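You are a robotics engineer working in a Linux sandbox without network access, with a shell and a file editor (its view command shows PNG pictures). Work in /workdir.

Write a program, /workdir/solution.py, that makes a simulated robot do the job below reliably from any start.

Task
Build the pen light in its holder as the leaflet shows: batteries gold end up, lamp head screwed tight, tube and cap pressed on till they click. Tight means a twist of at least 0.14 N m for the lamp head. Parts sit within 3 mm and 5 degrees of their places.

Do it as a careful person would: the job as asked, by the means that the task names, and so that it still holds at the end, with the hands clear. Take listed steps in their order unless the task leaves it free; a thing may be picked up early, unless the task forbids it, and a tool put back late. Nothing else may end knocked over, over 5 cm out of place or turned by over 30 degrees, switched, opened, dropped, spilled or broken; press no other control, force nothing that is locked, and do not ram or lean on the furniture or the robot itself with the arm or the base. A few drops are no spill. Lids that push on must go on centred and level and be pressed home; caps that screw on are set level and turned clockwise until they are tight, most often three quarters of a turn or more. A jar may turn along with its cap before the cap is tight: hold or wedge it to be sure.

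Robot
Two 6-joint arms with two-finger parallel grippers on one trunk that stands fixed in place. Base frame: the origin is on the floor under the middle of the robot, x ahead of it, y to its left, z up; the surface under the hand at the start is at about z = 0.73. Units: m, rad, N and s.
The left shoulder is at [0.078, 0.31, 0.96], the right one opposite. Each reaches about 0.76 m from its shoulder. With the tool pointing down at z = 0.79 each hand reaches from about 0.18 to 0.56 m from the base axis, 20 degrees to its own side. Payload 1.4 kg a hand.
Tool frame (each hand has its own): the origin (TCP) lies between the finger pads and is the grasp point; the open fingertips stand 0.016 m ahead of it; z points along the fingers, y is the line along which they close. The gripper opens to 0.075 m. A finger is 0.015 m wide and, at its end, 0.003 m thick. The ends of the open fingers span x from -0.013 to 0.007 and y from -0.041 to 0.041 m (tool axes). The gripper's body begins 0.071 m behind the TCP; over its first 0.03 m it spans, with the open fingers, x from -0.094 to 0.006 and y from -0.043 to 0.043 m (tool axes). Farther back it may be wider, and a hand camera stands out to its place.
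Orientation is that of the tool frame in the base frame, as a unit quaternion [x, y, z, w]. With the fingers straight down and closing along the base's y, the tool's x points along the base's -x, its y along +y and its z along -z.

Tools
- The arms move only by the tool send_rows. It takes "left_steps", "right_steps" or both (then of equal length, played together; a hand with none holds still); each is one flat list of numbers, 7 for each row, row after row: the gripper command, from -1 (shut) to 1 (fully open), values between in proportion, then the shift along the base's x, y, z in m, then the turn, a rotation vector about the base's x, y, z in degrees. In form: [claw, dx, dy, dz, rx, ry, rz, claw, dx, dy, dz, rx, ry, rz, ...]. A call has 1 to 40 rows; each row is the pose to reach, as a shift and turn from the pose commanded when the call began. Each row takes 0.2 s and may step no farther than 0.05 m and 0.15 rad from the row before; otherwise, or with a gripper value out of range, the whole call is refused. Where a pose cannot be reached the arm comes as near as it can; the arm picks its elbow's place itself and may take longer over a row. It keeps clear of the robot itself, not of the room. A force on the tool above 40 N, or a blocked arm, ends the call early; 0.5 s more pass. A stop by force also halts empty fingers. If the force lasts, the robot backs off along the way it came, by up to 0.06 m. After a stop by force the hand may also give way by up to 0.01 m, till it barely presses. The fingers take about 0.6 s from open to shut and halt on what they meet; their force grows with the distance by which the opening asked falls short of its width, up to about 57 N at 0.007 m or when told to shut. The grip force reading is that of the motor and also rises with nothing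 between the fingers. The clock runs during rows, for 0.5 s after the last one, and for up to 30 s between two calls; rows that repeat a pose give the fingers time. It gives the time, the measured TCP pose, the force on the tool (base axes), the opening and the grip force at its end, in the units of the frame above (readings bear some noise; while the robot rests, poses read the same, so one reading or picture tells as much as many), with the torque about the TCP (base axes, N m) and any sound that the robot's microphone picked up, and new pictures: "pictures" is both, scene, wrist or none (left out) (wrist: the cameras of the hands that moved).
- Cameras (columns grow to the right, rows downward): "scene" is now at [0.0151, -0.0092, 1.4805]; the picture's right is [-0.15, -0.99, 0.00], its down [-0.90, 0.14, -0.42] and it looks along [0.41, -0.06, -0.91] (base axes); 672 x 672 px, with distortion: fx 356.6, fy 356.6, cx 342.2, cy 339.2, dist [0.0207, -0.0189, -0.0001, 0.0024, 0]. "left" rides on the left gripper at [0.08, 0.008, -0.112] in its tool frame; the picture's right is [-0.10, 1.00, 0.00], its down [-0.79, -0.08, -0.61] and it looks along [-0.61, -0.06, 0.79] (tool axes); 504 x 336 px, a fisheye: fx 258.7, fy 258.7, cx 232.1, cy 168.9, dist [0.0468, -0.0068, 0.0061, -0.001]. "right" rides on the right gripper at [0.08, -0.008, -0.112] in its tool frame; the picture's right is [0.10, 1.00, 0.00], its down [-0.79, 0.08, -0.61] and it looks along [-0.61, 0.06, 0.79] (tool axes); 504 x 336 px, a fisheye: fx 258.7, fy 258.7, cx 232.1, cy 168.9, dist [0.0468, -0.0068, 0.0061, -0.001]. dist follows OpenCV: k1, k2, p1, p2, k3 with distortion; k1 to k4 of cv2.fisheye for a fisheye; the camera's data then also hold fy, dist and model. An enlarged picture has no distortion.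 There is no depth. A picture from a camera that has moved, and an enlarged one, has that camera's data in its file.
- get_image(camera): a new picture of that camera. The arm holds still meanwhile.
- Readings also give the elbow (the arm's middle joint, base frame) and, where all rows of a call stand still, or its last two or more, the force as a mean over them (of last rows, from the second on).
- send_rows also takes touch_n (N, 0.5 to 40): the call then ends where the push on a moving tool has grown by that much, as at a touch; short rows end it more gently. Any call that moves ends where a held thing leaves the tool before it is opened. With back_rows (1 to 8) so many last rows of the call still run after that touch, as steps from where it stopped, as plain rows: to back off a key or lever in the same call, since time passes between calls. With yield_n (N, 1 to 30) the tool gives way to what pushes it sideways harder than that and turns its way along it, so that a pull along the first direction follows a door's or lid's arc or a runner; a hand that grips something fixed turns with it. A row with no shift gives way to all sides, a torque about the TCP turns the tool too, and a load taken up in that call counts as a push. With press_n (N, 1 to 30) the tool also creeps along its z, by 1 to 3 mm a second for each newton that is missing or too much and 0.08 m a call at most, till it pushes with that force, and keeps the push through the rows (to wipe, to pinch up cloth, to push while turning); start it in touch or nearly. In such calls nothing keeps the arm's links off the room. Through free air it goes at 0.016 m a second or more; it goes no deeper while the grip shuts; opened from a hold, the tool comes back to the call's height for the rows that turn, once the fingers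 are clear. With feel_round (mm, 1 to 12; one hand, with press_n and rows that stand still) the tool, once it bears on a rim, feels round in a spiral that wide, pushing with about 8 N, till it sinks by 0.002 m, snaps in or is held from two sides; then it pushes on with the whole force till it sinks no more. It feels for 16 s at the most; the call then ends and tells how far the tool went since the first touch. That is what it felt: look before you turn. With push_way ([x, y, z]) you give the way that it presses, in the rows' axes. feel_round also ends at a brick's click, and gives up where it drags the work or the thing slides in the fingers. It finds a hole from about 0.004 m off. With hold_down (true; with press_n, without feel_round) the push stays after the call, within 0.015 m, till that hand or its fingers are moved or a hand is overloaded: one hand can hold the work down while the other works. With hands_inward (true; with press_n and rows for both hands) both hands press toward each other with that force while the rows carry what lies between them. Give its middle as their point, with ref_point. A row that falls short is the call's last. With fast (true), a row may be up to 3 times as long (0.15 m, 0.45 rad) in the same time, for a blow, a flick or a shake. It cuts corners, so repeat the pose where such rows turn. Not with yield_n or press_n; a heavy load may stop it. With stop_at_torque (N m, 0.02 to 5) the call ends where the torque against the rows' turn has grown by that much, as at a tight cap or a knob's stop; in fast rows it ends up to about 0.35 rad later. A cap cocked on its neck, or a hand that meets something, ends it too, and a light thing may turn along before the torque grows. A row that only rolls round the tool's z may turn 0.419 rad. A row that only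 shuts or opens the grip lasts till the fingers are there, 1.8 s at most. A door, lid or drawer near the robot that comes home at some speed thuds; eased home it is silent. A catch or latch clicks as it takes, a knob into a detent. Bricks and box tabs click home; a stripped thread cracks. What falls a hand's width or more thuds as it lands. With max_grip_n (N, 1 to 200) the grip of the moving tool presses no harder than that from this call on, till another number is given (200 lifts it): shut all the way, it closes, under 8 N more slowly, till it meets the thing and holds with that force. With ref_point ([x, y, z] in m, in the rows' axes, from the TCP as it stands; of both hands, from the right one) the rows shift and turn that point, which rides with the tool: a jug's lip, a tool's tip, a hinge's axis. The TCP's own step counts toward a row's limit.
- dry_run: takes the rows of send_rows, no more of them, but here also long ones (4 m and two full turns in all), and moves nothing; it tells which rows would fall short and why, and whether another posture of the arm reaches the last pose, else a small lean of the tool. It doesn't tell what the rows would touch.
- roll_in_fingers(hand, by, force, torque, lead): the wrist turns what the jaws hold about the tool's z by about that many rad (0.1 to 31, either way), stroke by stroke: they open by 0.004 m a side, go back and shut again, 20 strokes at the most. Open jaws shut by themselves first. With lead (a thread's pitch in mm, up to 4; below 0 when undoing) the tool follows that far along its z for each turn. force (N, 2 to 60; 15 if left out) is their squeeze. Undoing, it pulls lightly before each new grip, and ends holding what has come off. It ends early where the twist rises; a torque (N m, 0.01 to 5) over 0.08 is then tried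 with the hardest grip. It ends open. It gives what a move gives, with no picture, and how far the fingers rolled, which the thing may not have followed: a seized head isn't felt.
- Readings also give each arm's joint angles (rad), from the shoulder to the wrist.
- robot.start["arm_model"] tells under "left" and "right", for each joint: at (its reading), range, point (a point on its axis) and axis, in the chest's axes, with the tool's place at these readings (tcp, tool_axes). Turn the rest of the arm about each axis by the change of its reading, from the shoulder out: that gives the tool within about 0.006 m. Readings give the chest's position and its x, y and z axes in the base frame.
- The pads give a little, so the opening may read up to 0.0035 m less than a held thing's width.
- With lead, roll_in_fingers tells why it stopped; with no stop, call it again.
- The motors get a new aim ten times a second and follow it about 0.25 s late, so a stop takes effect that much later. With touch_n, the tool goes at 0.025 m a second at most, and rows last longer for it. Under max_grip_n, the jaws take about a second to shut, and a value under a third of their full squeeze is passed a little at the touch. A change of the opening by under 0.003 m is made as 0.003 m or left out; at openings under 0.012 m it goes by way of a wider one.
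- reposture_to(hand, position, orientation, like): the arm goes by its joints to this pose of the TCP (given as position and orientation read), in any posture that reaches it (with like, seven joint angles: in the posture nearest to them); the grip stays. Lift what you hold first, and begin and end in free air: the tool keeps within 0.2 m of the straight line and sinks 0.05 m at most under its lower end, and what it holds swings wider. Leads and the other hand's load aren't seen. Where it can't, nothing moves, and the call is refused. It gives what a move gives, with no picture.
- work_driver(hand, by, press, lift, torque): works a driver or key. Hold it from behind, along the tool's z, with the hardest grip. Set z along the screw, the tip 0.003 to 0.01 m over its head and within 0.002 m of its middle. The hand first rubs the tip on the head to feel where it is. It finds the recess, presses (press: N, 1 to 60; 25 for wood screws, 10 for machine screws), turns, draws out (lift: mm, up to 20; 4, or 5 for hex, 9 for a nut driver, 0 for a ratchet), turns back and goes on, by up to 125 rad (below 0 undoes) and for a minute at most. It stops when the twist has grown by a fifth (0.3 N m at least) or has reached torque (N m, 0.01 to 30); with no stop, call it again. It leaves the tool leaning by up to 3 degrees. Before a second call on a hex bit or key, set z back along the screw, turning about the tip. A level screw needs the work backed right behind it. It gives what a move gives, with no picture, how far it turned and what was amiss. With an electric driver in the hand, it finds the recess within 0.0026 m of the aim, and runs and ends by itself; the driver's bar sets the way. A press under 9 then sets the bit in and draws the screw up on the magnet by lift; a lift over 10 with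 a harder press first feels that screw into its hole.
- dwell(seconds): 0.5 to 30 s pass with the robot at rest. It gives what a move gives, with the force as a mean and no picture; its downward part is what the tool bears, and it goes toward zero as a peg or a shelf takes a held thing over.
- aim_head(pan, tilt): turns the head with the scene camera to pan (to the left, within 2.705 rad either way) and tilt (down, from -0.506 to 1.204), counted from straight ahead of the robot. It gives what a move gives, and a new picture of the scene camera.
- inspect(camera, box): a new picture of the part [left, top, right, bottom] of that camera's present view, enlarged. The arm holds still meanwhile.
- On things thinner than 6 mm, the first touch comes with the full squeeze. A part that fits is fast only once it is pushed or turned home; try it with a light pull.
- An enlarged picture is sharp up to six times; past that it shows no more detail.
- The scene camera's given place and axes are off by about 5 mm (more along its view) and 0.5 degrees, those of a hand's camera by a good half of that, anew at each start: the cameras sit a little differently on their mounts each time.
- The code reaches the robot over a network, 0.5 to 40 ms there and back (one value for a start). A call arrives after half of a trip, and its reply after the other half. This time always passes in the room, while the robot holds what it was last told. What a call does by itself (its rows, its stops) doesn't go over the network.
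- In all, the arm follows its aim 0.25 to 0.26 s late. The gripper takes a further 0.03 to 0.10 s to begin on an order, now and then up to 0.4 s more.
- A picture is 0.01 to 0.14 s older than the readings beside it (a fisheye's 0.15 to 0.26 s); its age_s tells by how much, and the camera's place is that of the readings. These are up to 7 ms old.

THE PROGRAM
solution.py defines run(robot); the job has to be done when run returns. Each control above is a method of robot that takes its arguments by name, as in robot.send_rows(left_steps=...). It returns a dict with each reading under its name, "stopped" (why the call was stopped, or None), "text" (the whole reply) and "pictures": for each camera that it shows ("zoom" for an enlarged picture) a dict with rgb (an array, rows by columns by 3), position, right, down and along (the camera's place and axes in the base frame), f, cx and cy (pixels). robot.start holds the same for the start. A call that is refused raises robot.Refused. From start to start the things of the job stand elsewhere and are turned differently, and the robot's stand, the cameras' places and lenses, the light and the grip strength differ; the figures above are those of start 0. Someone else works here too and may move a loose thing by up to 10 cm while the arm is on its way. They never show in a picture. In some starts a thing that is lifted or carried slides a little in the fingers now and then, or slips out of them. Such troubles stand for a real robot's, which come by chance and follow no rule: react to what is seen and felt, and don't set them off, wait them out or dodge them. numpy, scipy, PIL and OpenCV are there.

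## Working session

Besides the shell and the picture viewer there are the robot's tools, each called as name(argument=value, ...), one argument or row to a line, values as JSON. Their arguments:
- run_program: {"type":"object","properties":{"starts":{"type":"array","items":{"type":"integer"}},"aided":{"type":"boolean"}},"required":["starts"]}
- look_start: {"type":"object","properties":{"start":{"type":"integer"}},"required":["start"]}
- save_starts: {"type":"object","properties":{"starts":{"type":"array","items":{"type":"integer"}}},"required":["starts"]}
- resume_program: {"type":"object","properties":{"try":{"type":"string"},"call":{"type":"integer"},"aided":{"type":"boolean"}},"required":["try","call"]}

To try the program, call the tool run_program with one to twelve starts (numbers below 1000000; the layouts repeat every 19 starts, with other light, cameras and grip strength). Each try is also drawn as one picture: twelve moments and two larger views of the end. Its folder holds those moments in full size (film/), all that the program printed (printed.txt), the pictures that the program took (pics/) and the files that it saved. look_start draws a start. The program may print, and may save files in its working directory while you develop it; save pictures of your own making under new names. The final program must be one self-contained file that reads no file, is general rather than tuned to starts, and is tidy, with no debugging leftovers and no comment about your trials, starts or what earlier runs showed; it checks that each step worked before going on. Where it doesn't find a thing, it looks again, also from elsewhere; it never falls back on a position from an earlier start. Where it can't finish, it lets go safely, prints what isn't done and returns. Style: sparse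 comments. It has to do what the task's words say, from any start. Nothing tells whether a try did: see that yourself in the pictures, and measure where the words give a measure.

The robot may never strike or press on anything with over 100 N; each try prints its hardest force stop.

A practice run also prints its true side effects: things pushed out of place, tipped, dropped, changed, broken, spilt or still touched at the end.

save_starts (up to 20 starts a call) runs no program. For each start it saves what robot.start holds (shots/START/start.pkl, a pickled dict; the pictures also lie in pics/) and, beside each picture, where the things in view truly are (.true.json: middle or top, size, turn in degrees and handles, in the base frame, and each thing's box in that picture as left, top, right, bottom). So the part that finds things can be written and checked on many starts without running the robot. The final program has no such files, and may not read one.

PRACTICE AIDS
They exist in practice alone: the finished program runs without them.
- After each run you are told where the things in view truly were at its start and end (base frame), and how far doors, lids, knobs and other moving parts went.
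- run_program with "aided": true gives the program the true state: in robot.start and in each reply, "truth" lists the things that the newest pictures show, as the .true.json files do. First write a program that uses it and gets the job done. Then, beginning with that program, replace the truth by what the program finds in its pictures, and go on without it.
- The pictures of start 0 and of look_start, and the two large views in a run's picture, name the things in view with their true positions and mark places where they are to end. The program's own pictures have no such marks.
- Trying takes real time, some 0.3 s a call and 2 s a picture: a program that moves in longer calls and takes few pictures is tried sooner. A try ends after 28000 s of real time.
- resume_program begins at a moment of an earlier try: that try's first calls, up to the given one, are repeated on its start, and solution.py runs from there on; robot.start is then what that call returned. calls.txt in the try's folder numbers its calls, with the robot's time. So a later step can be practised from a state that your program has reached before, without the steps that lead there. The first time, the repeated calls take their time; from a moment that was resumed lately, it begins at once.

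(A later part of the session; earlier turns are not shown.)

View /workdir/runs/003_start0/film.png

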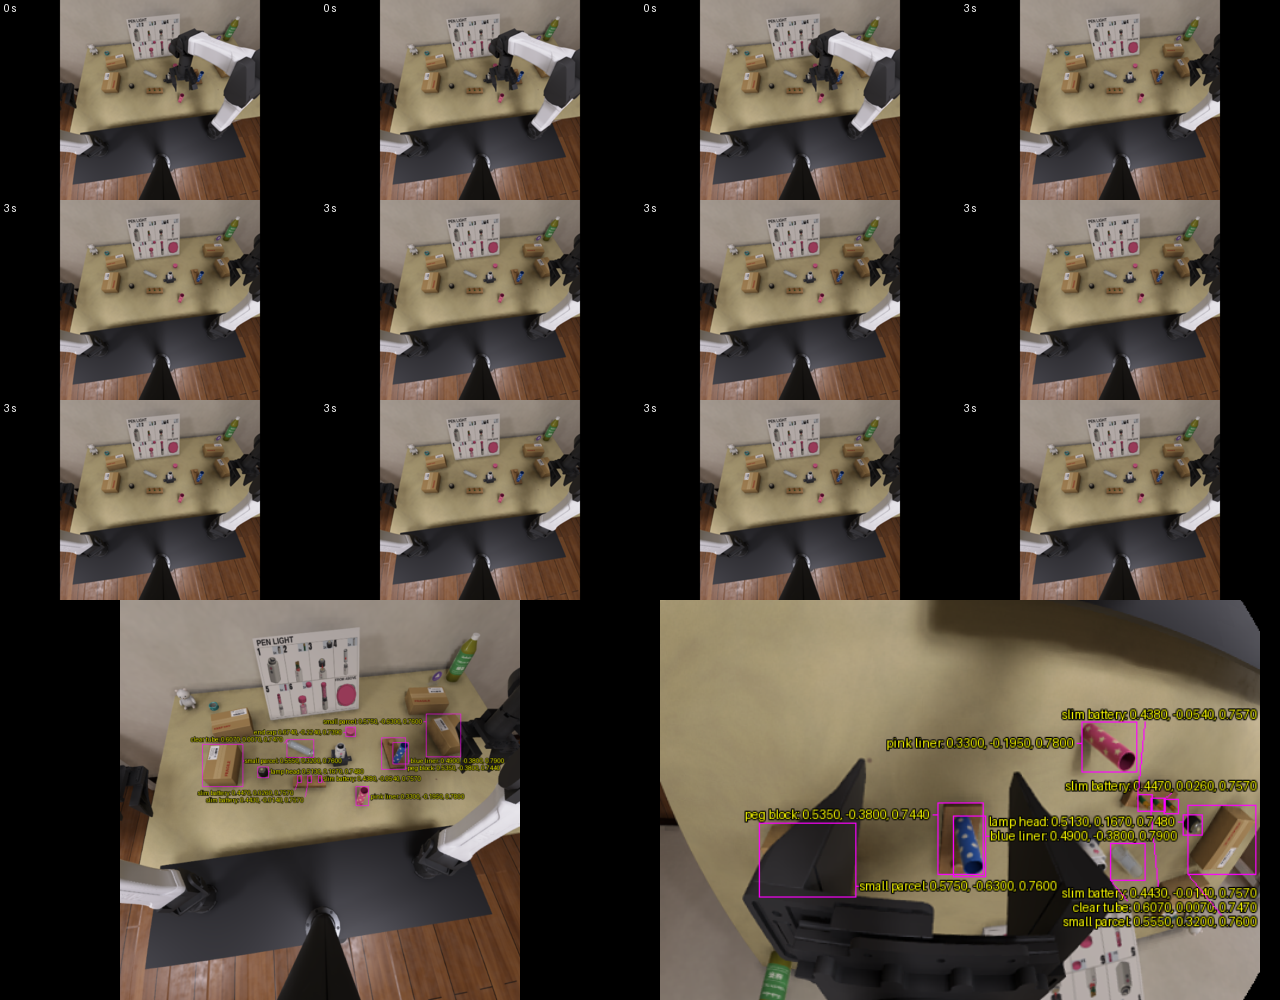

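View /workdir/runs/003_start0/pics/002_zoom.png

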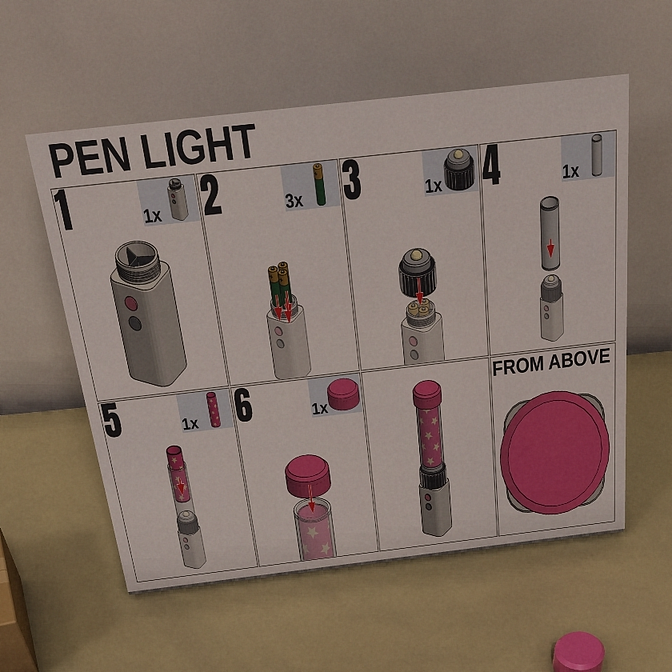

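```bash
cd /workdir; mkdir -p tmp dev; cat > dev/mont.py <<'EOF'
import sys
from PIL import Image, ImageDraw
# usage: mont.py out cols width files...
out=sys.argv[1]; cols=int(sys.argv[2]); w=int(sys.argv[3]); fs=sys.argv[4:]
ims=[]
for f in fs:
    box=None
    if '@' in f:
        f,b=f.split('@'); box=[int(x) for x in b.split(',')]
    im=Image.open(f).convert('RGB')
    if box: im=im.crop(box)
    im=im.resize((w,int(im.height*w/im.width)),Image.LANCZOS)
    p=f.split('/')
    ImageDraw.Draw(im).text((2,2),(p[-3] if len(p)>2 else '')+'/'+p[-1],fill=(0,255,0))
    ims.append(im)
rows=(len(ims)+cols-1)//cols
hs=[max(i.height for i in ims[r*cols:(r+1)*cols]) for r in range(rows)]
M=Image.new('RGB',(cols*w,sum(hs)))
for k,im in enumerate(ims): M.paste(im,((k%cols)*w,sum(hs[:k//cols])))
M.save(out)
EOF
P=runs/003_start0/pics; python3 dev/mont.py tmp/a.png 2 600 $P/003_zoom.png $P/004_zoom.png $P/005_zoom.png $P/006_zoom.png;  python3 dev/mont.py tmp/b.png 3 448 $P/00[789]_zoom.png $P/01[012]_zoom.png
```

```text
(no output)
```

View /workdir/tmp/a.png

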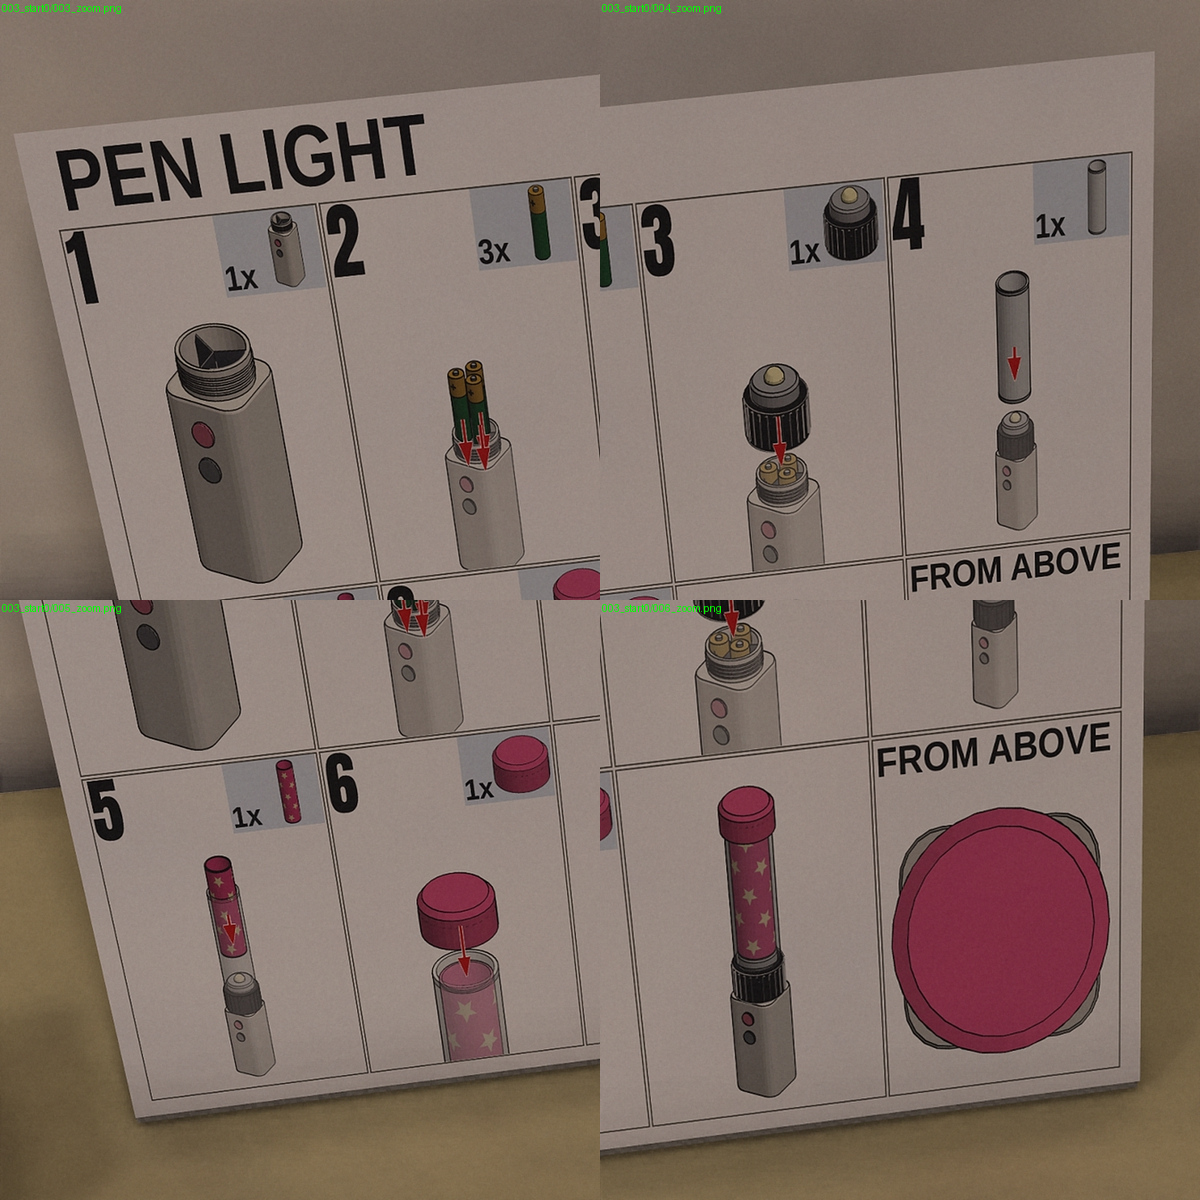

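View /workdir/tmp/b.png

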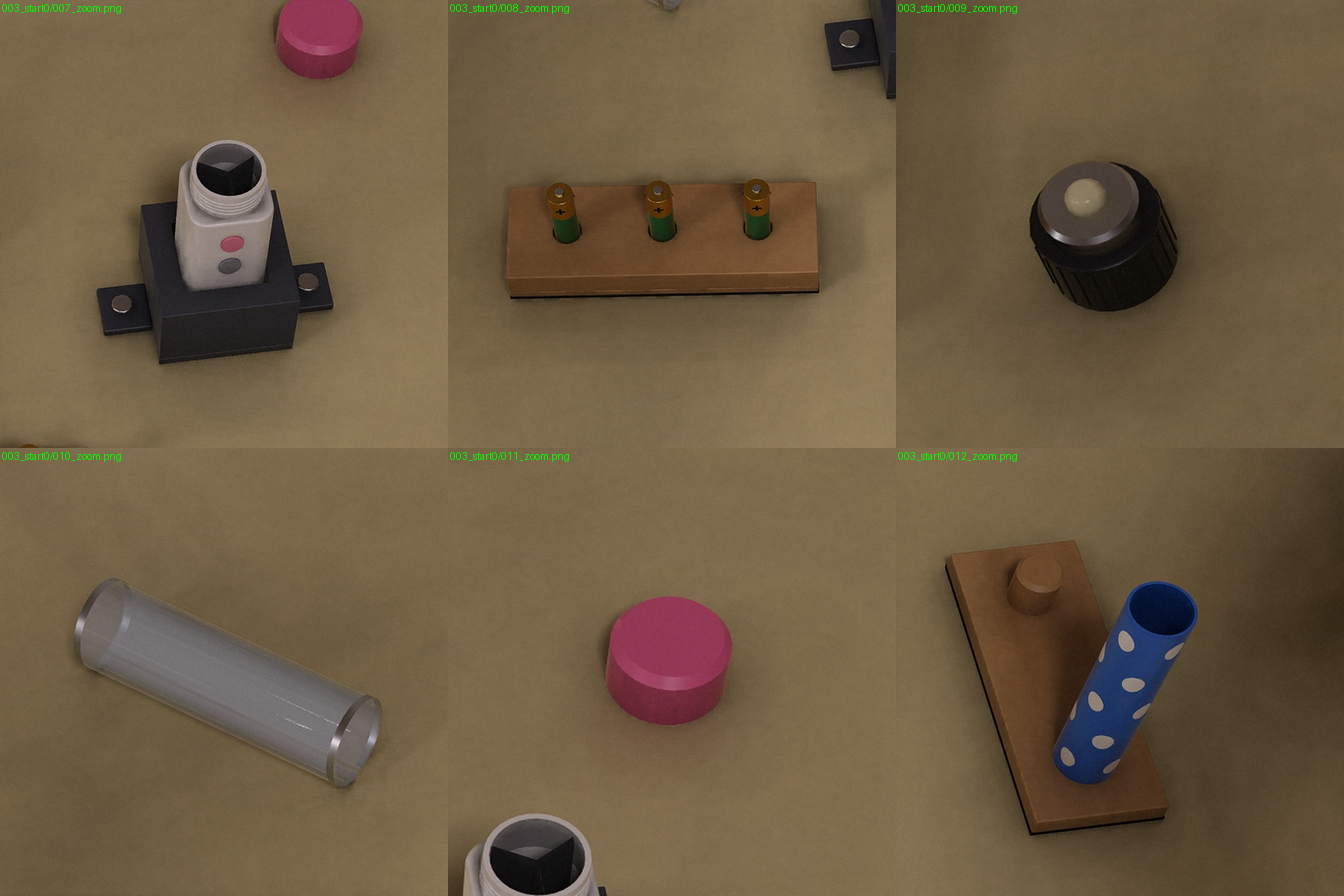

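```bash
cd /workdir; python3 dev/mont.py tmp/a.png 3 600 $(for s in 0 1 2 3 4 5 6 7 8 9 10 11; do echo shots/$s/pics/000_scene.png@100,20,600,400; done); python3 dev/mont.py tmp/b.png 3 600 $(for s in 12 13 14 15 16 17 18; do echo shots/$s/pics/000_scene.png@100,20,600,400; done)
python3 -c "
import json,pickle
for s in range(19):
    seen={}
    for c in ['scene','right','left']:
        d=json.load(open(f'shots/{s}/pics/000_{c}.true.json'))
        for t in d['things']:
            seen[(t['name'],tuple(t['centre']))]=t
    d=pickle.load(open(f'shots/{s}/start.pkl','rb'))
    print('==',s,d['left_position'],d['right_position'],d['head pan, tilt'],d['chest position'])
    print('   ','; '.join(f\"{k[0].split()[-1] if 'liner' not in k[0] and 'block' not in k[0] else k[0].split()[0]} {k[1][0]:.3f},{k[1][1]:.3f}\"+(f\" y{seen[k]['yaw']:.0f}\" if 'tube' in k[0] or 'grip' in k[0] else '')+(f\" t{seen[k]['tilt']}\" if seen[k]['tilt'] else '') for k in sorted(seen) if 'parcel' not in k[0] and 'battery block' not in k[0] and 'blue' not in k[0]))
"
```

```text
== 0 [0.2761, 0.4418, 0.9728] [0.2959, -0.153, 0.9728] [-0.15, 1.14] [-0.0, -0.0, 0.96]
    tube 0.607,0.007 y142 t90; cap 0.674,-0.224; head 0.513,0.167; peg 0.535,-0.380; grip 0.535,-0.150 y-90; pink 0.330,-0.195; battery 0.438,-0.054; battery 0.443,-0.014; battery 0.447,0.026
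== 1 [0.2865, 0.1736, 0.9934] [0.2728, -0.4455, 0.9699] [-0.084, 0.897] [0.0002, 0.0, 0.9602]
    tube 0.548,-0.120 y-70 t90; cap 0.399,-0.115; head 0.523,0.130; peg 0.535,-0.230; grip 0.535,0.000 y-90; pink 0.563,-0.323; battery 0.383,0.116; battery 0.394,0.077; battery 0.406,0.039
== 2 [0.3407, 0.2027, 0.9734] [0.2883, -0.4174, 0.9702] [-0.124, 0.934] [0.0001, 0.0001, 0.9602]
    tube 0.551,0.131 y11 t90; cap 0.363,0.077; head 0.639,0.110; peg 0.535,-0.230; grip 0.535,0.000 y-90; pink 0.642,-0.197; battery 0.459,0.200; battery 0.466,0.160; battery 0.472,0.121
== 3 [0.2969, 0.262, 1.0245] [0.3006, -0.392, 0.9696] [0.466, 0.995] [0.0, -0.0001, 0.9599]
    tube 0.657,0.064 y-73 t90; cap 0.474,0.166; head 0.503,0.329; peg 0.585,-0.230; pink 0.479,-0.014; battery 0.572,0.236; battery 0.573,0.156; battery 0.573,0.196
== 4 [0.2595, 0.4647, 1.0163] [0.2656, -0.4582, 0.9717] [-0.119, 0.843] [-0.0002, -0.0, 0.96]
    tube 0.654,-0.235 y-174 t90; cap 0.365,-0.198; head 0.350,0.032; peg 0.535,-0.280; pink 0.463,-0.112; battery 0.494,0.092; battery 0.508,0.129; battery 0.523,0.167
== 5 [0.2482, 0.4801, 0.9713] [0.3165, -0.1027, 0.9739] [0.143, 0.794] [-0.0, -0.0, 0.9599]
    tube 0.617,-0.145 y94 t90; cap 0.469,-0.107; head 0.534,0.050; peg 0.585,-0.280; grip 0.585,-0.050 y-90; pink 0.506,-0.054; battery 0.547,0.132; battery 0.552,0.171; battery 0.558,0.211
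== 6 [0.308, 0.122, 0.973] [0.339, -0.1985, 0.9737] [-0.398, 0.946] [-0.0, 0.0, 0.9601]
    tube 0.330,-0.217 y-133 t90; cap 0.479,-0.166; head 0.532,0.059; peg 0.535,-0.330; grip 0.535,-0.100 y-90; pink 0.637,-0.171; battery 0.422,-0.042; battery 0.433,-0.004; battery 0.445,0.035
== 7 [0.2691, 0.4554, 1.0091] [0.2603, -0.4718, 0.9774] [-0.319, 1.147] [-0.0001, -0.0, 0.9599]
    tube 0.410,-0.223 y-66 t90; cap 0.583,0.030; head 0.518,-0.232; peg 0.535,-0.330; pink 0.656,-0.353; battery 0.470,0.151; battery 0.483,0.113; battery 0.495,0.075
== 8 [0.3151, 0.1019, 0.9742] [0.2989, -0.1413, 0.9737] [-0.084, 0.969] [-0.0, -0.0, 0.96]
    tube 0.483,-0.172 y175 t90; cap 0.413,-0.019; head 0.623,-0.203; peg 0.535,-0.280; grip 0.535,-0.050 y-90; pink 0.685,-0.092; battery 0.399,0.156; battery 0.423,0.125; battery 0.448,0.093
== 9 [0.2396, 0.4902, 0.9711] [0.3168, -0.0999, 0.9734] [0.096, 0.723] [-0.0001, 0.0001, 0.96]
    tube 0.649,-0.049 y-157 t90; cap 0.550,-0.305; head 0.503,0.137; peg 0.535,-0.180; grip 0.535,0.050 y-90; pink 0.574,-0.061; battery 0.553,0.285; battery 0.559,0.245; battery 0.564,0.205
== 10 [0.3112, 0.1146, 0.9739] [0.2446, -0.4819, 0.9717] [0.063, 0.935] [0.0, -0.0, 0.9602]
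    tube 0.655,-0.085 y23 t90; cap 0.463,-0.254; head 0.687,0.029; peg 0.535,-0.380; grip 0.535,-0.150 y-90; pink 0.465,-0.112; battery 0.431,0.017; battery 0.453,0.050; battery 0.476,0.083
== 11 [0.281, 0.4327, 0.9699] [0.2988, -0.1435, 1.011] [-0.091, 1.073] [-0.0001, 0.0, 0.96]
    tube 0.501,-0.072 y-72 t90; cap 0.432,-0.221; head 0.642,-0.092; peg 0.535,-0.380; grip 0.535,-0.150 y-90; pink 0.331,-0.199; battery 0.467,0.094; battery 0.471,0.054; battery 0.475,0.014
== 12 [0.3187, 0.237, 0.9725] [0.2661, -0.0537, 0.9729] [0.082, 1.012] [0.0001, 0.0001, 0.96]
    tube 0.661,0.148 y-105 t90; cap 0.436,0.086; head 0.370,0.162; peg 0.535,-0.280; grip 0.535,-0.050 y-90; pink 0.569,-0.167; battery 0.496,0.130; battery 0.499,0.090; battery 0.501,0.050
== 13 [0.2717, 0.4459, 0.9698] [0.2509, -0.4804, 0.9714] [-0.384, 1.0] [-0.0001, -0.0001, 0.9602]
    tube 0.626,-0.220 y-153 t90; cap 0.463,-0.100; head 0.675,-0.002; peg 0.535,-0.380; pink 0.484,-0.267; battery 0.436,0.072; battery 0.448,0.034; battery 0.460,-0.004
== 14 [0.3015, 0.1385, 1.0134] [0.2617, -0.4673, 0.9699] [-0.143, 1.038] [0.0001, 0.0, 0.96]
    tube 0.359,-0.234 y91 t90; cap 0.525,-0.177; head 0.741,-0.051; peg 0.535,-0.280; grip 0.535,-0.050 y-90; pink 0.624,-0.179; battery 0.475,0.076; battery 0.482,0.115; battery 0.489,0.155
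== 15 [0.3286, 0.2179, 0.9738] [0.2878, -0.4259, 0.9719] [0.33, 0.812] [-0.0, -0.0001, 0.9599]
    tube 0.437,0.012 y-30 t90; cap 0.623,-0.121; head 0.546,0.312; grip 0.635,0.000 y-90; pink 0.722,-0.109; battery 0.509,0.190; battery 0.534,0.158; battery 0.558,0.126
== 16 [0.2765, 0.4424, 0.97] [0.3436, -0.197, 0.9731] [-0.037, 0.881] [0.0001, -0.0001, 0.96]
    tube 0.374,-0.052 y14 t90; cap 0.671,-0.226; head 0.545,-0.162; peg 0.535,-0.280; grip 0.535,-0.050 y-90; pink 0.684,-0.117; battery 0.484,0.054; battery 0.505,0.089; battery 0.525,0.123
== 17 [0.3113, 0.2365, 0.9731] [0.2917, -0.4123, 0.9707] [0.276, 0.986] [0.0002, -0.0002, 0.9599]
    tube 0.670,0.167 y-103 t90; cap 0.509,-0.102; head 0.540,0.268; peg 0.535,-0.230; grip 0.535,0.000 y-90; pink 0.582,-0.117; battery 0.450,0.160; battery 0.458,0.199; battery 0.467,0.238
== 18 [0.3093, 0.1203, 0.9741] [0.2658, -0.4561, 0.97] [0.129, 1.004] [-0.0, -0.0001, 0.96]
    tube 0.625,-0.122 y-86 t90; cap 0.542,0.119; head 0.510,-0.145; peg 0.535,-0.230; grip 0.535,0.000 y-90; pink 0.719,-0.120; battery 0.348,0.080; battery 0.361,0.042; battery 0.375,0.004
```

View /workdir/tmp/a.png

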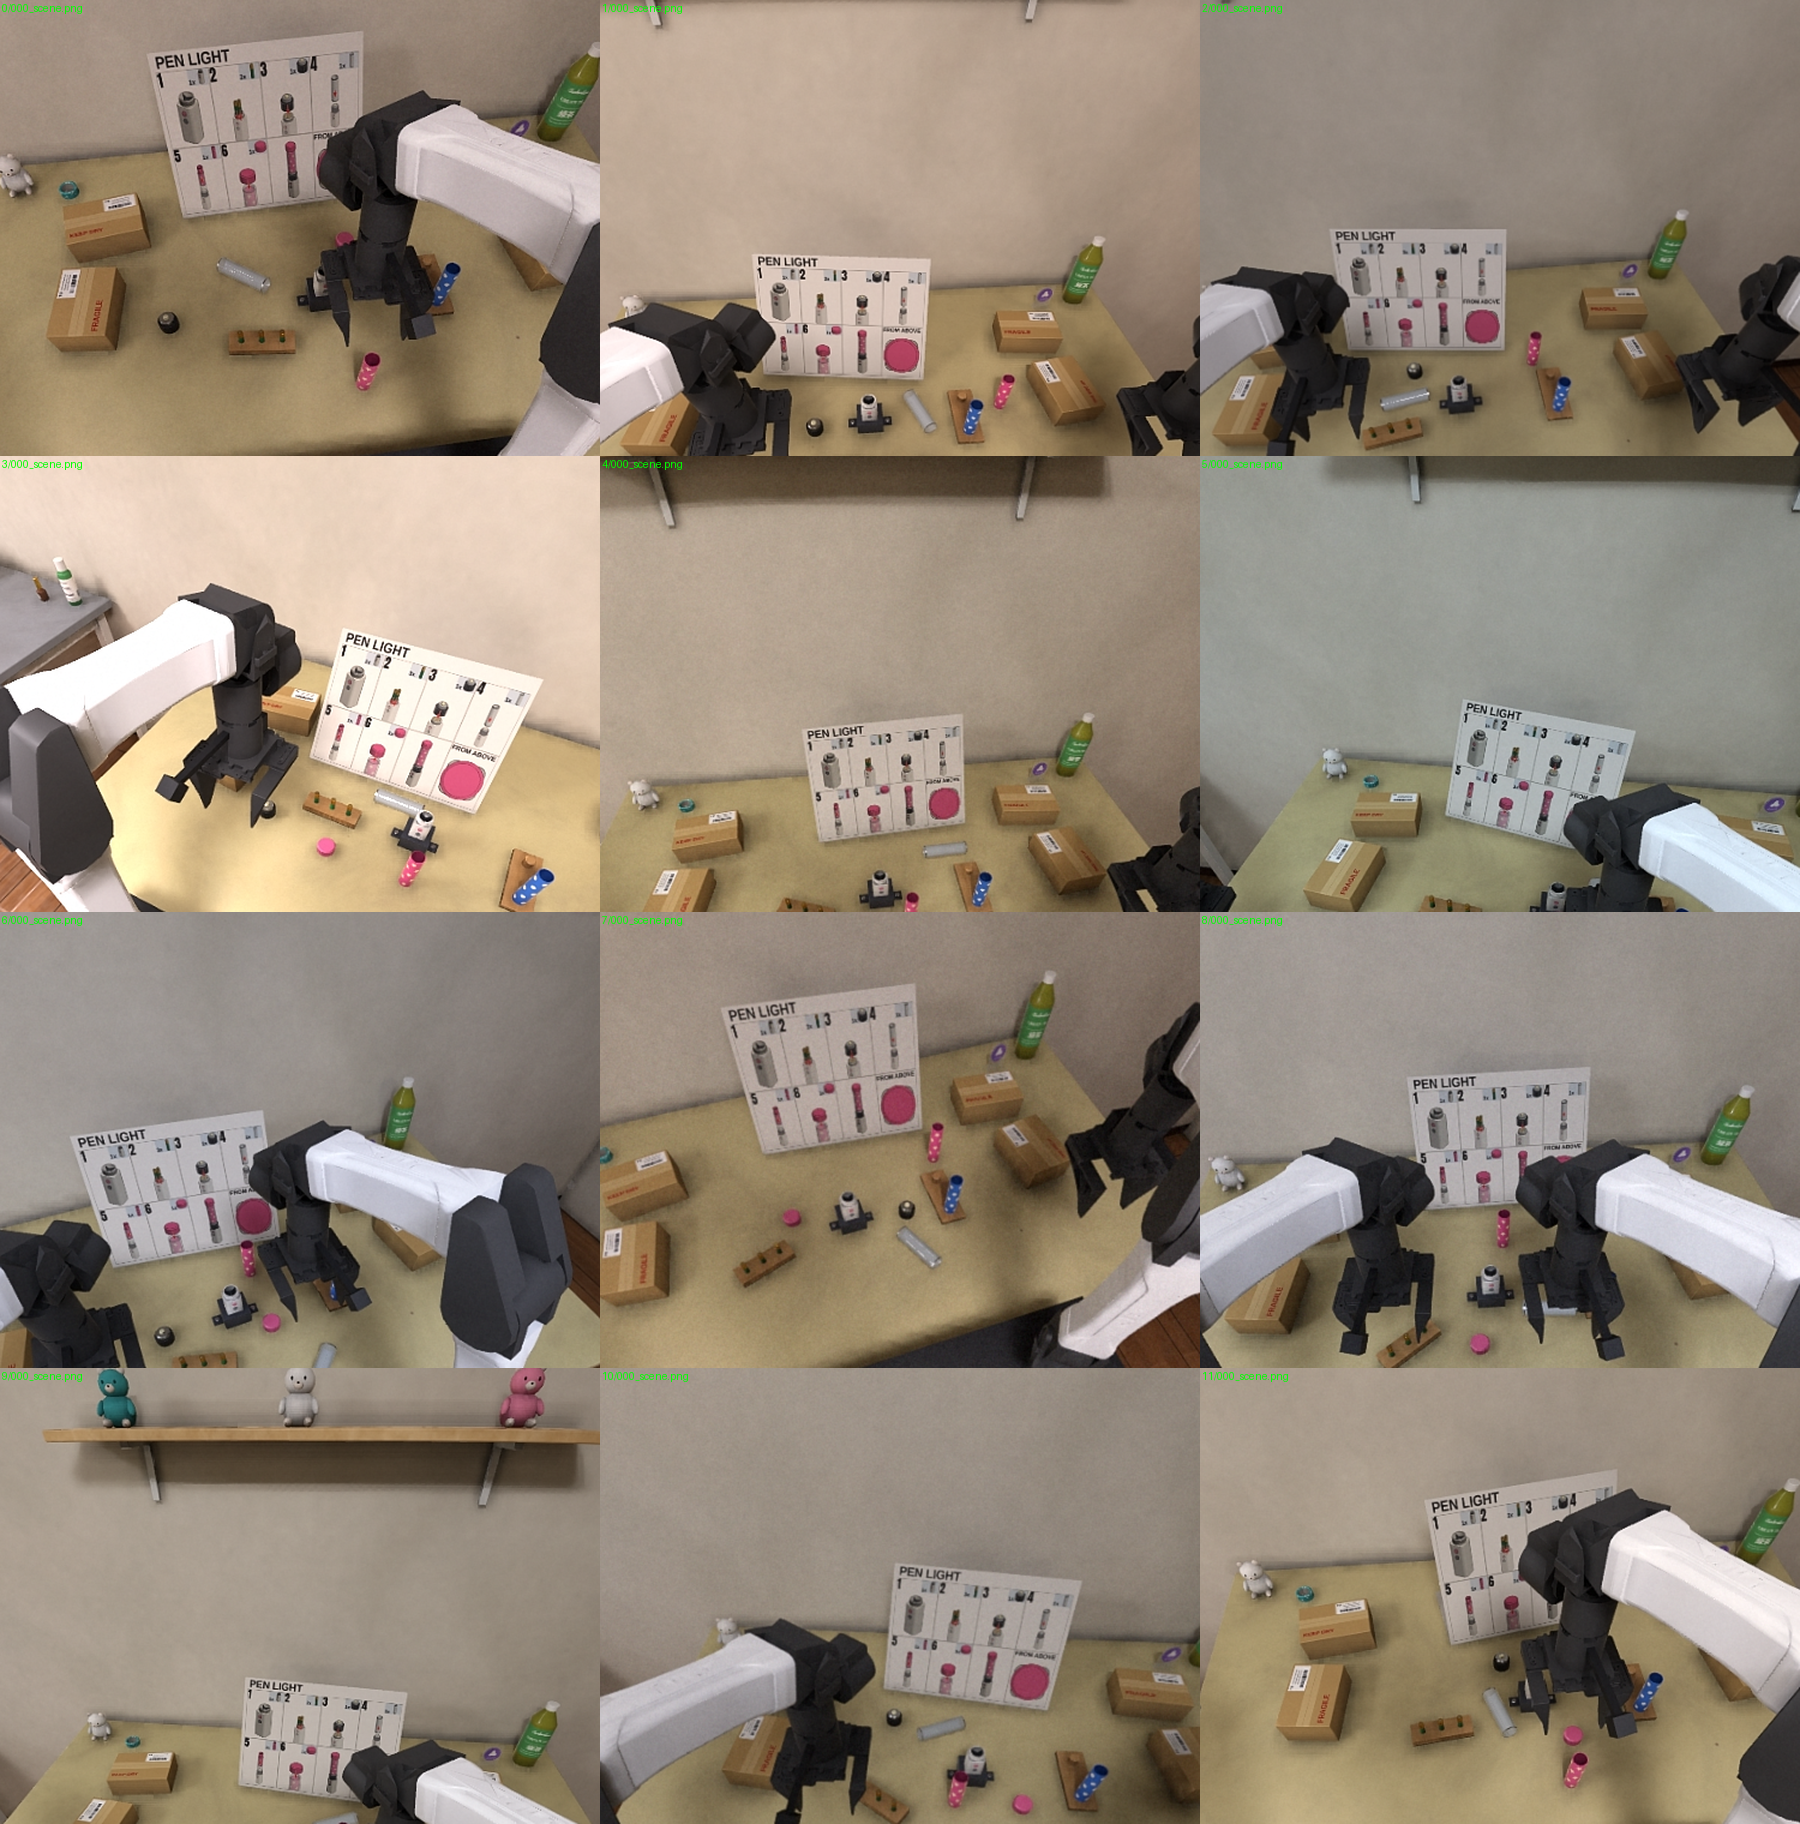

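View /workdir/tmp/b.png

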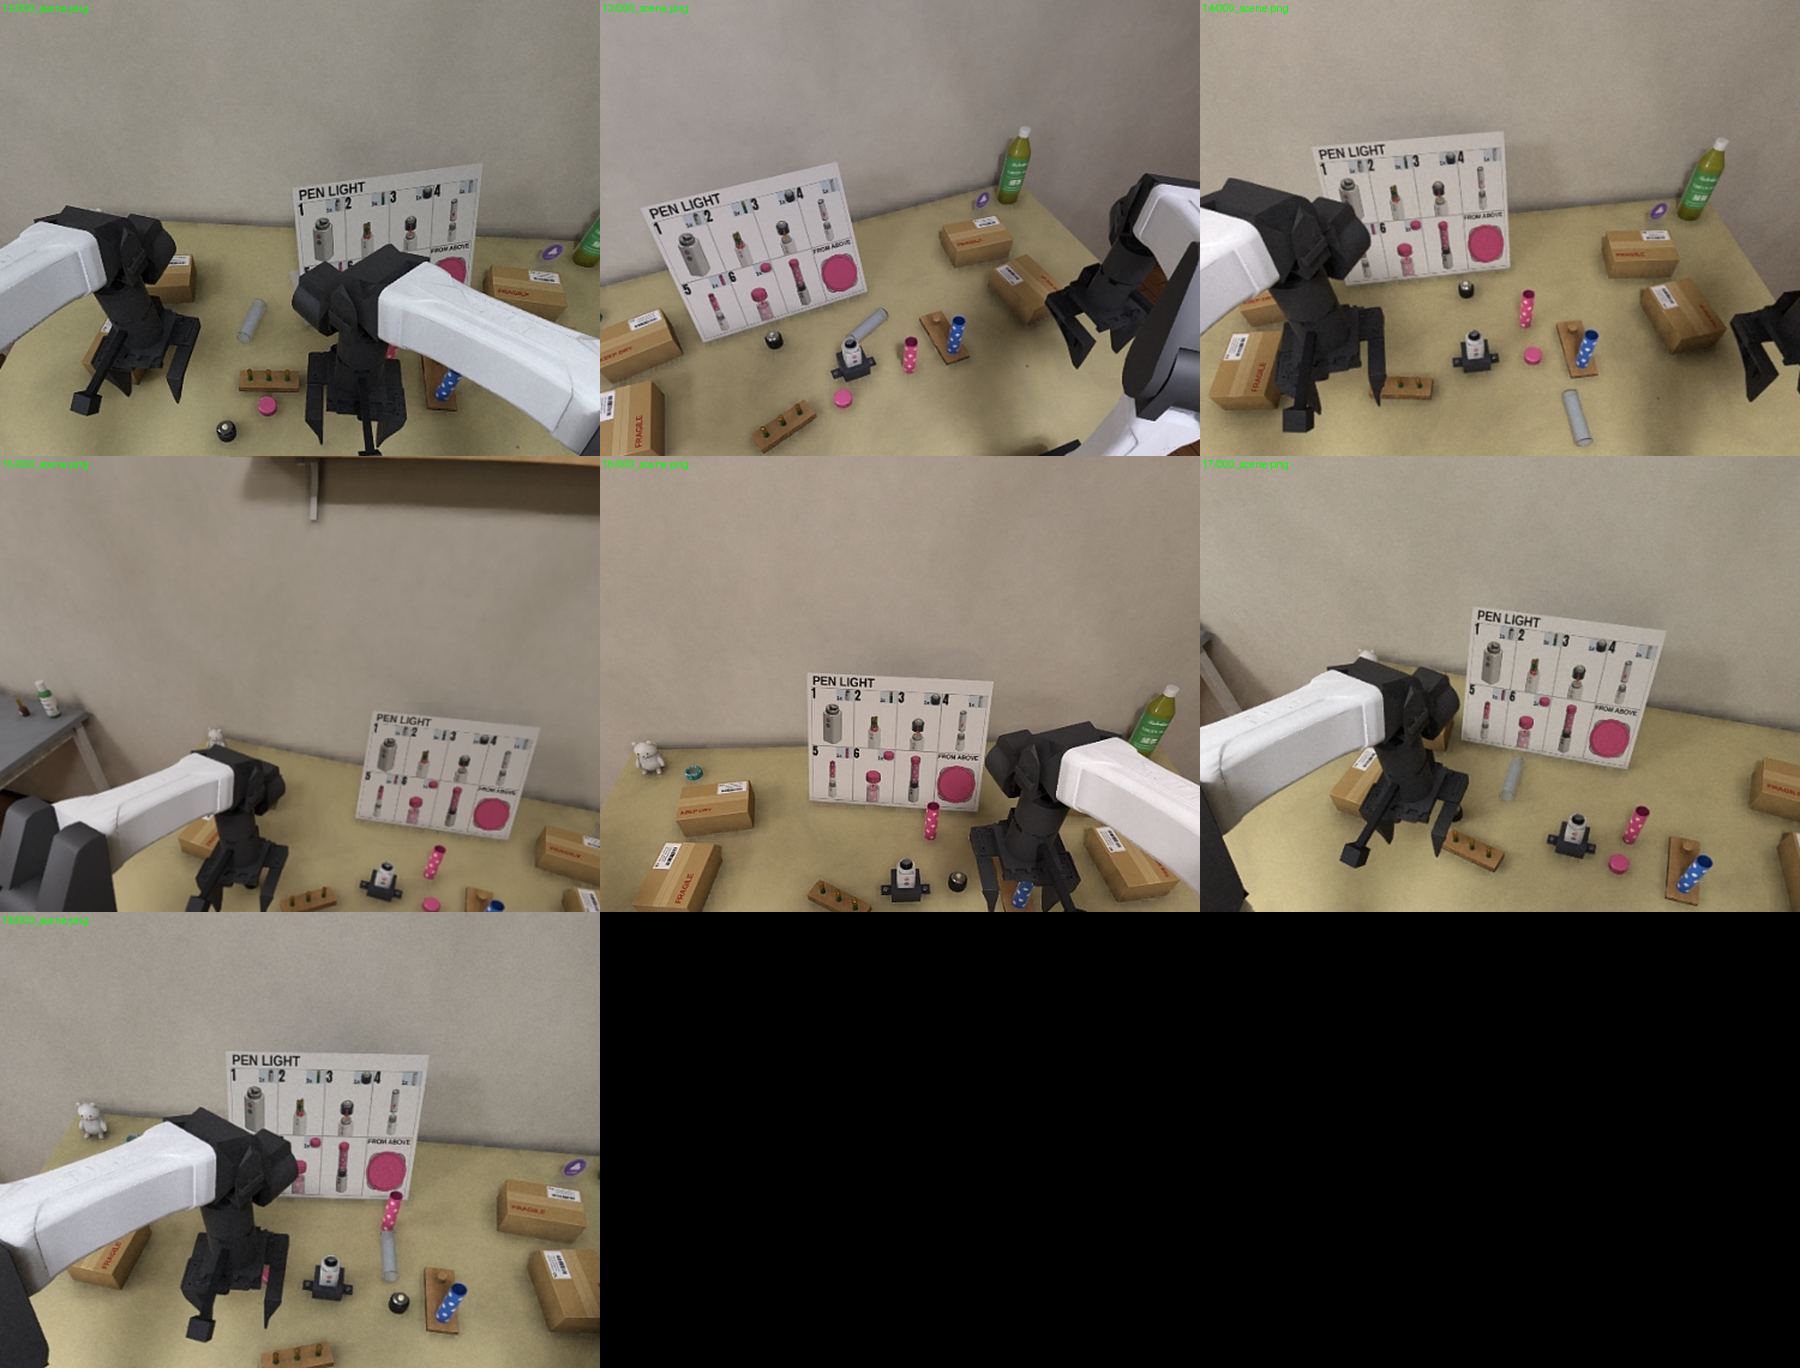

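```bash
cd /workdir; cat > dev/kin0.py <<'EOF'
import pickle, numpy as np
np.set_printoptions(precision=4,suppress=True,linewidth=200)
for side in ['left','right']:
  out=[]
  for s in range(19):
    d=pickle.load(open(f'shots/{s}/start.pkl','rb'))
    m=d['arm_model'][side]; P=np.array(m['point']);A=np.array(m['axis']);q=np.array(m['at']);T=np.array(m['tool_axes']);t=np.array(m['tcp'])
    n=A[1]; rad=np.array([n[1],-n[0],0]); up=np.array([0,0,1.])
    az=np.arctan2(rad[1],rad[0])
    f=lambda a:(rad*np.sin(a)+up*np.cos(a), rad*np.cos(a)-up*np.sin(a))
    u2,v2=f(q[1]);u3,v3=f(q[1]+q[3]);u4,v4=f(q[1]+q[3]+q[4])
    W=P[5]+A[5]*((P[6]-P[5])@A[5])
    out.append([az/q[0],(P[1]-P[0])@rad,(P[3]-P[1])@u2,(P[3]-P[1])@v2,(P[4]-P[3])@u3,(P[4]-P[3])@v3,(W-P[4])@u4,(W-P[4])@v4,(W-P[0])@n,A[5]@v4,A[6]@T[2],*(T@(t-W)),np.arcsin(T[2]@n),q[5]-np.pi/2,np.arctan2(T[0]@n,T[0]@v4),q[6]])
  print(side);print(np.array(out)[:5]); print(np.mean(out,0))
for s in range(19):
    d=pickle.load(open(f'shots/{s}/start.pkl','rb'))
    from scipy.spatial.transform import Rotation as Ro
    o=[]
    for side in ['left','right']:
        R=Ro.from_quat(d[side+'_orientation']).as_matrix();p=d['pictures'][side]
        o.append((R.T@(p['position']-d[side+'_position']),R.T@p['along'],p['f'],p['cx'],p['cy']))
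    p=d['pictures']['scene']
    if s<7: print(*o[0],*o[1],p['f'],p['cx'],p['cy'],p['position'])
EOF
python3 dev/kin0.py
```

```text
left
[[-1.0002  0.02    0.264  -0.      0.2449 -0.0601  0.074  -0.     -0.     -1.0001 -1.0001  0.044   0.0001  0.1663  0.003   0.003   0.4831 -0.4831]
 [-1.      0.0199  0.264   0.      0.245  -0.0601  0.074  -0.     -0.     -1.0001 -0.9999  0.0441  0.0001  0.1663  0.0116  0.0115 -0.4304  0.4304]
 [-1.0001  0.02    0.264   0.0001  0.245  -0.06    0.0739 -0.      0.     -1.     -0.9999  0.0441  0.      0.1663  0.0084  0.0084 -0.2838  0.2838]
 [-1.0003  0.02    0.264   0.      0.245  -0.06    0.074   0.     -0.     -0.9999 -1.      0.044  -0.      0.1662 -0.0032 -0.0033 -0.1272  0.1272]
 [-1.      0.02    0.264  -0.      0.245  -0.06    0.074  -0.     -0.     -1.     -0.9999  0.044   0.      0.1662  0.0108  0.0108  0.5767 -0.5768]]
[-1.      0.02    0.264   0.      0.245  -0.06    0.074   0.     -0.     -1.     -1.      0.044   0.      0.1663  0.0002  0.0002  0.0108 -0.0108]
right
[[ 0.9998  0.0199  0.264   0.0001  0.245  -0.06    0.074  -0.      0.      1.0001  0.9999  0.044   0.      0.1664  0.012  -0.012   0.4699  0.47  ]
 [ 1.      0.0201  0.264  -0.      0.2449 -0.06    0.074  -0.      0.      1.      1.0001  0.044  -0.      0.1663 -0.0133  0.0133 -0.4974 -0.4976]
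 [ 1.0002  0.02    0.264   0.0001  0.245  -0.0601  0.074   0.     -0.      1.      0.9999  0.0439  0.0001  0.1663 -0.0121  0.012  -0.3911 -0.3911]
 [ 0.9999  0.02    0.264  -0.0001  0.2451 -0.06    0.074   0.0001 -0.      1.      1.0001  0.044   0.      0.1663 -0.0136  0.0136 -0.2953 -0.2953]
 [ 1.      0.02    0.264   0.      0.245  -0.0599  0.074  -0.      0.      1.      0.9999  0.044   0.      0.1663 -0.0033  0.0033 -0.5523 -0.5524]]
[ 1.      0.02    0.264   0.      0.245  -0.06    0.074   0.     -0.      1.      1.      0.044   0.      0.1663 -0.0021  0.0021 -0.0853 -0.0853]
[ 0.0817  0.0073 -0.111 ] [-0.6108 -0.0605  0.7894] 258.7 232.1 168.9 [ 0.0806 -0.0075 -0.1128] [-0.6104  0.0596  0.7899] 258.7 232.1 168.9 356.6 342.2 339.2 [ 0.0151 -0.0092  1.4805]
[ 0.0815  0.0071 -0.1112] [-0.6082 -0.0589  0.7915] 258.7 232.1 168.9 [ 0.0804 -0.0079 -0.1125] [-0.6086  0.0597  0.7912] 258.7 232.1 168.9 315.3 342.2 339.2 [ 0.0317 -0.0065  1.4974]
[ 0.0812  0.0074 -0.1113] [-0.6096 -0.0604  0.7904] 258.7 232.1 168.9 [ 0.081  -0.0075 -0.1126] [-0.6103  0.0595  0.7899] 258.7 232.1 168.9 312.9 342.2 339.2 [ 0.0291 -0.0094  1.4947]
[ 0.0817  0.0072 -0.1114] [-0.6082 -0.0592  0.7915] 258.7 232.1 168.9 [ 0.0804 -0.0073 -0.1129] [-0.6078  0.06    0.7917] 258.7 232.1 168.9 333.4 342.2 339.2 [0.0182 0.0323 1.4901]
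[ 0.082   0.0071 -0.1112] [-0.6084 -0.0592  0.7913] 258.7 232.1 168.9 [ 0.0808 -0.0075 -0.1122] [-0.608   0.0612  0.7916] 258.7 232.1 168.9 310.5 342.2 339.2 [ 0.0344 -0.0096  1.5019]
[ 0.0816  0.0073 -0.1115] [-0.6095 -0.0577  0.7906] 258.7 232.1 168.9 [ 0.0805 -0.0076 -0.1125] [-0.6098  0.0615  0.7901] 258.7 232.1 168.9 355.6 342.2 339.2 [0.0365 0.0119 1.5058]
[ 0.0817  0.0072 -0.1114] [-0.6094 -0.0593  0.7907] 258.7 232.1 168.9 [ 0.0802 -0.0077 -0.1128] [-0.6093  0.06    0.7906] 258.7 232.1 168.9 335.2 342.2 339.2 [ 0.0232 -0.0291  1.4937]
```

```bash
cd /workdir; python3 dev/mont.py tmp/a.png 2 756 shots/8/pics/000_left.png shots/8/pics/000_right.png
```

```text
(no output)
```

View /workdir/tmp/a.png

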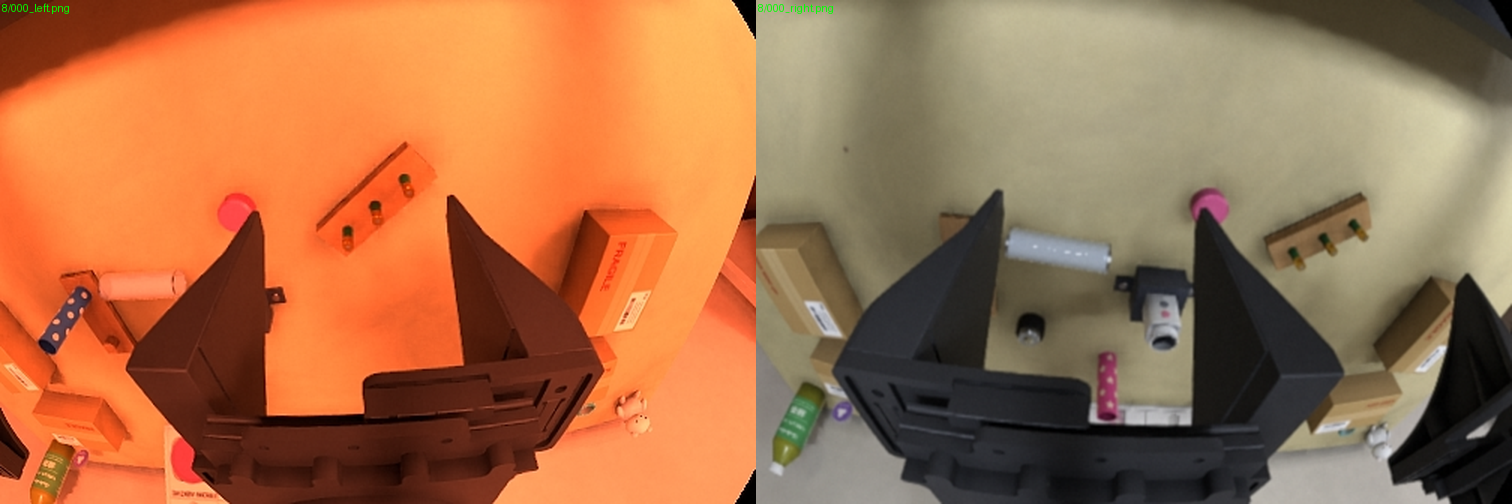

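```bash
cd /workdir; python3 dev/mont.py tmp/a.png 8 200 $(for s in $(seq 0 18); do echo shots/$s/pics/000_left.png shots/$s/pics/000_right.png; done)
```

```text
(no output)
```

View /workdir/tmp/a.png

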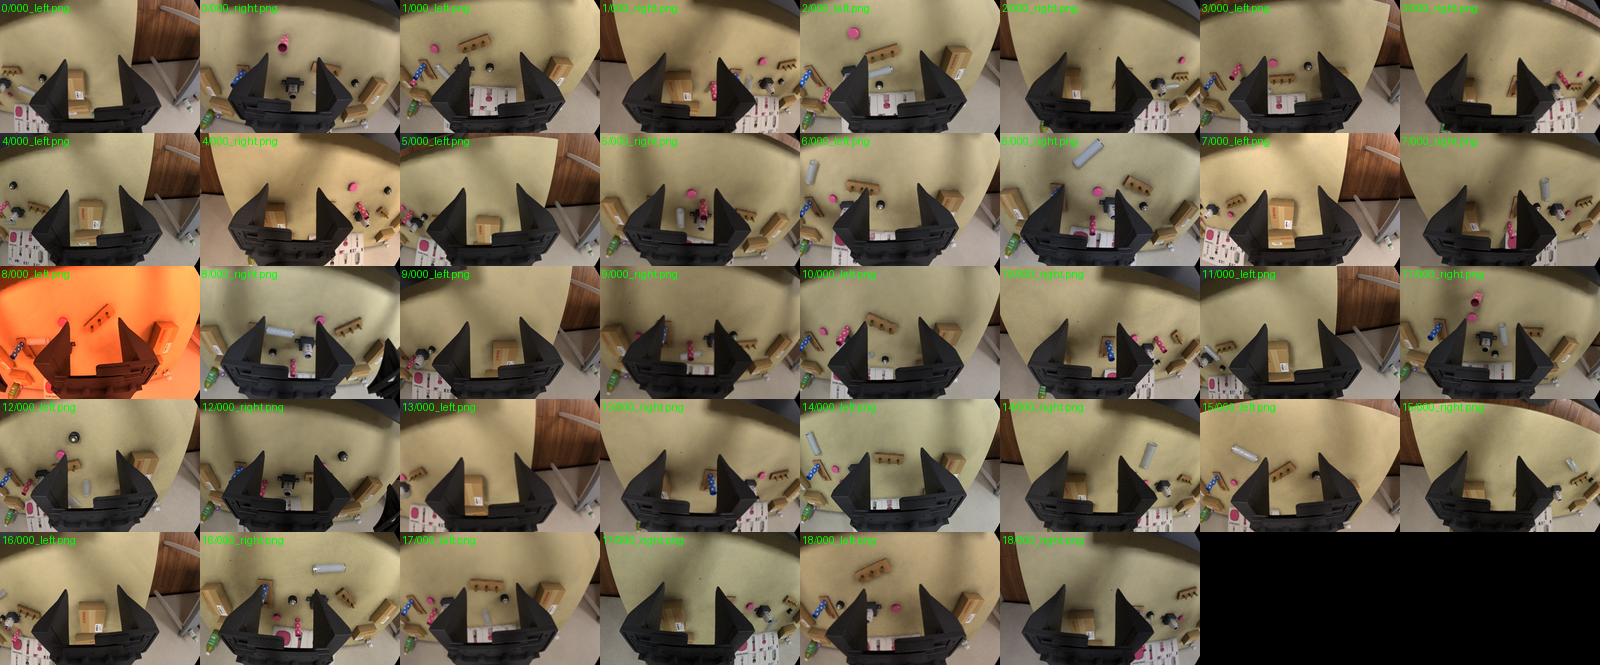

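save_starts(
  starts=[19,20,21,22,23,24,25,26,27,28,29,30,31,32,33,34,35,36,37,38],
)

```text
shots/19: start.pkl, pics/000_scene.true.json, pics/000_right.true.json, pics/000_left.true.json
shots/20: start.pkl, pics/000_scene.true.json, pics/000_right.true.json, pics/000_left.true.json
shots/21: start.pkl, pics/000_scene.true.json, pics/000_right.true.json, pics/000_left.true.json
shots/22: start.pkl, pics/000_scene.true.json, pics/000_right.true.json, pics/000_left.true.json
shots/23: start.pkl, pics/000_scene.true.json, pics/000_right.true.json, pics/000_left.true.json
shots/24: start.pkl, pics/000_scene.true.json, pics/000_right.true.json, pics/000_left.true.json
shots/25: start.pkl, pics/000_scene.true.json, pics/000_right.true.json, pics/000_left.true.json
shots/26: start.pkl, pics/000_scene.true.json, pics/000_right.true.json, pics/000_left.true.json
shots/27: start.pkl, pics/000_scene.true.json, pics/000_right.true.json, pics/000_left.true.json
shots/28: start.pkl, pics/000_scene.true.json, pics/000_right.true.json, pics/000_left.true.json
shots/29: start.pkl, pics/000_scene.true.json, pics/000_right.true.json, pics/000_left.true.json
shots/30: start.pkl, pics/000_scene.true.json, pics/000_right.true.json, pics/000_left.true.json
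shots/31: start.pkl, pics/000_scene.true.json, pics/000_right.true.json, pics/000_left.true.json
shots/32: start.pkl, pics/000_scene.true.json, pics/000_right.true.json, pics/000_left.true.json
shots/33: start.pkl, pics/000_scene.true.json, pics/000_right.true.json, pics/000_left.true.json
shots/34: start.pkl, pics/000_scene.true.json, pics/000_right.true.json, pics/000_left.true.json
shots/35: start.pkl, pics/000_scene.true.json, pics/000_right.true.json, pics/000_left.true.json
shots/36: start.pkl, pics/000_scene.true.json, pics/000_right.true.json, pics/000_left.true.json
shots/37: start.pkl, pics/000_scene.true.json, pics/000_right.true.json, pics/000_left.true.json
shots/38: start.pkl, pics/000_scene.true.json, pics/000_right.true.json, pics/000_left.true.json
```

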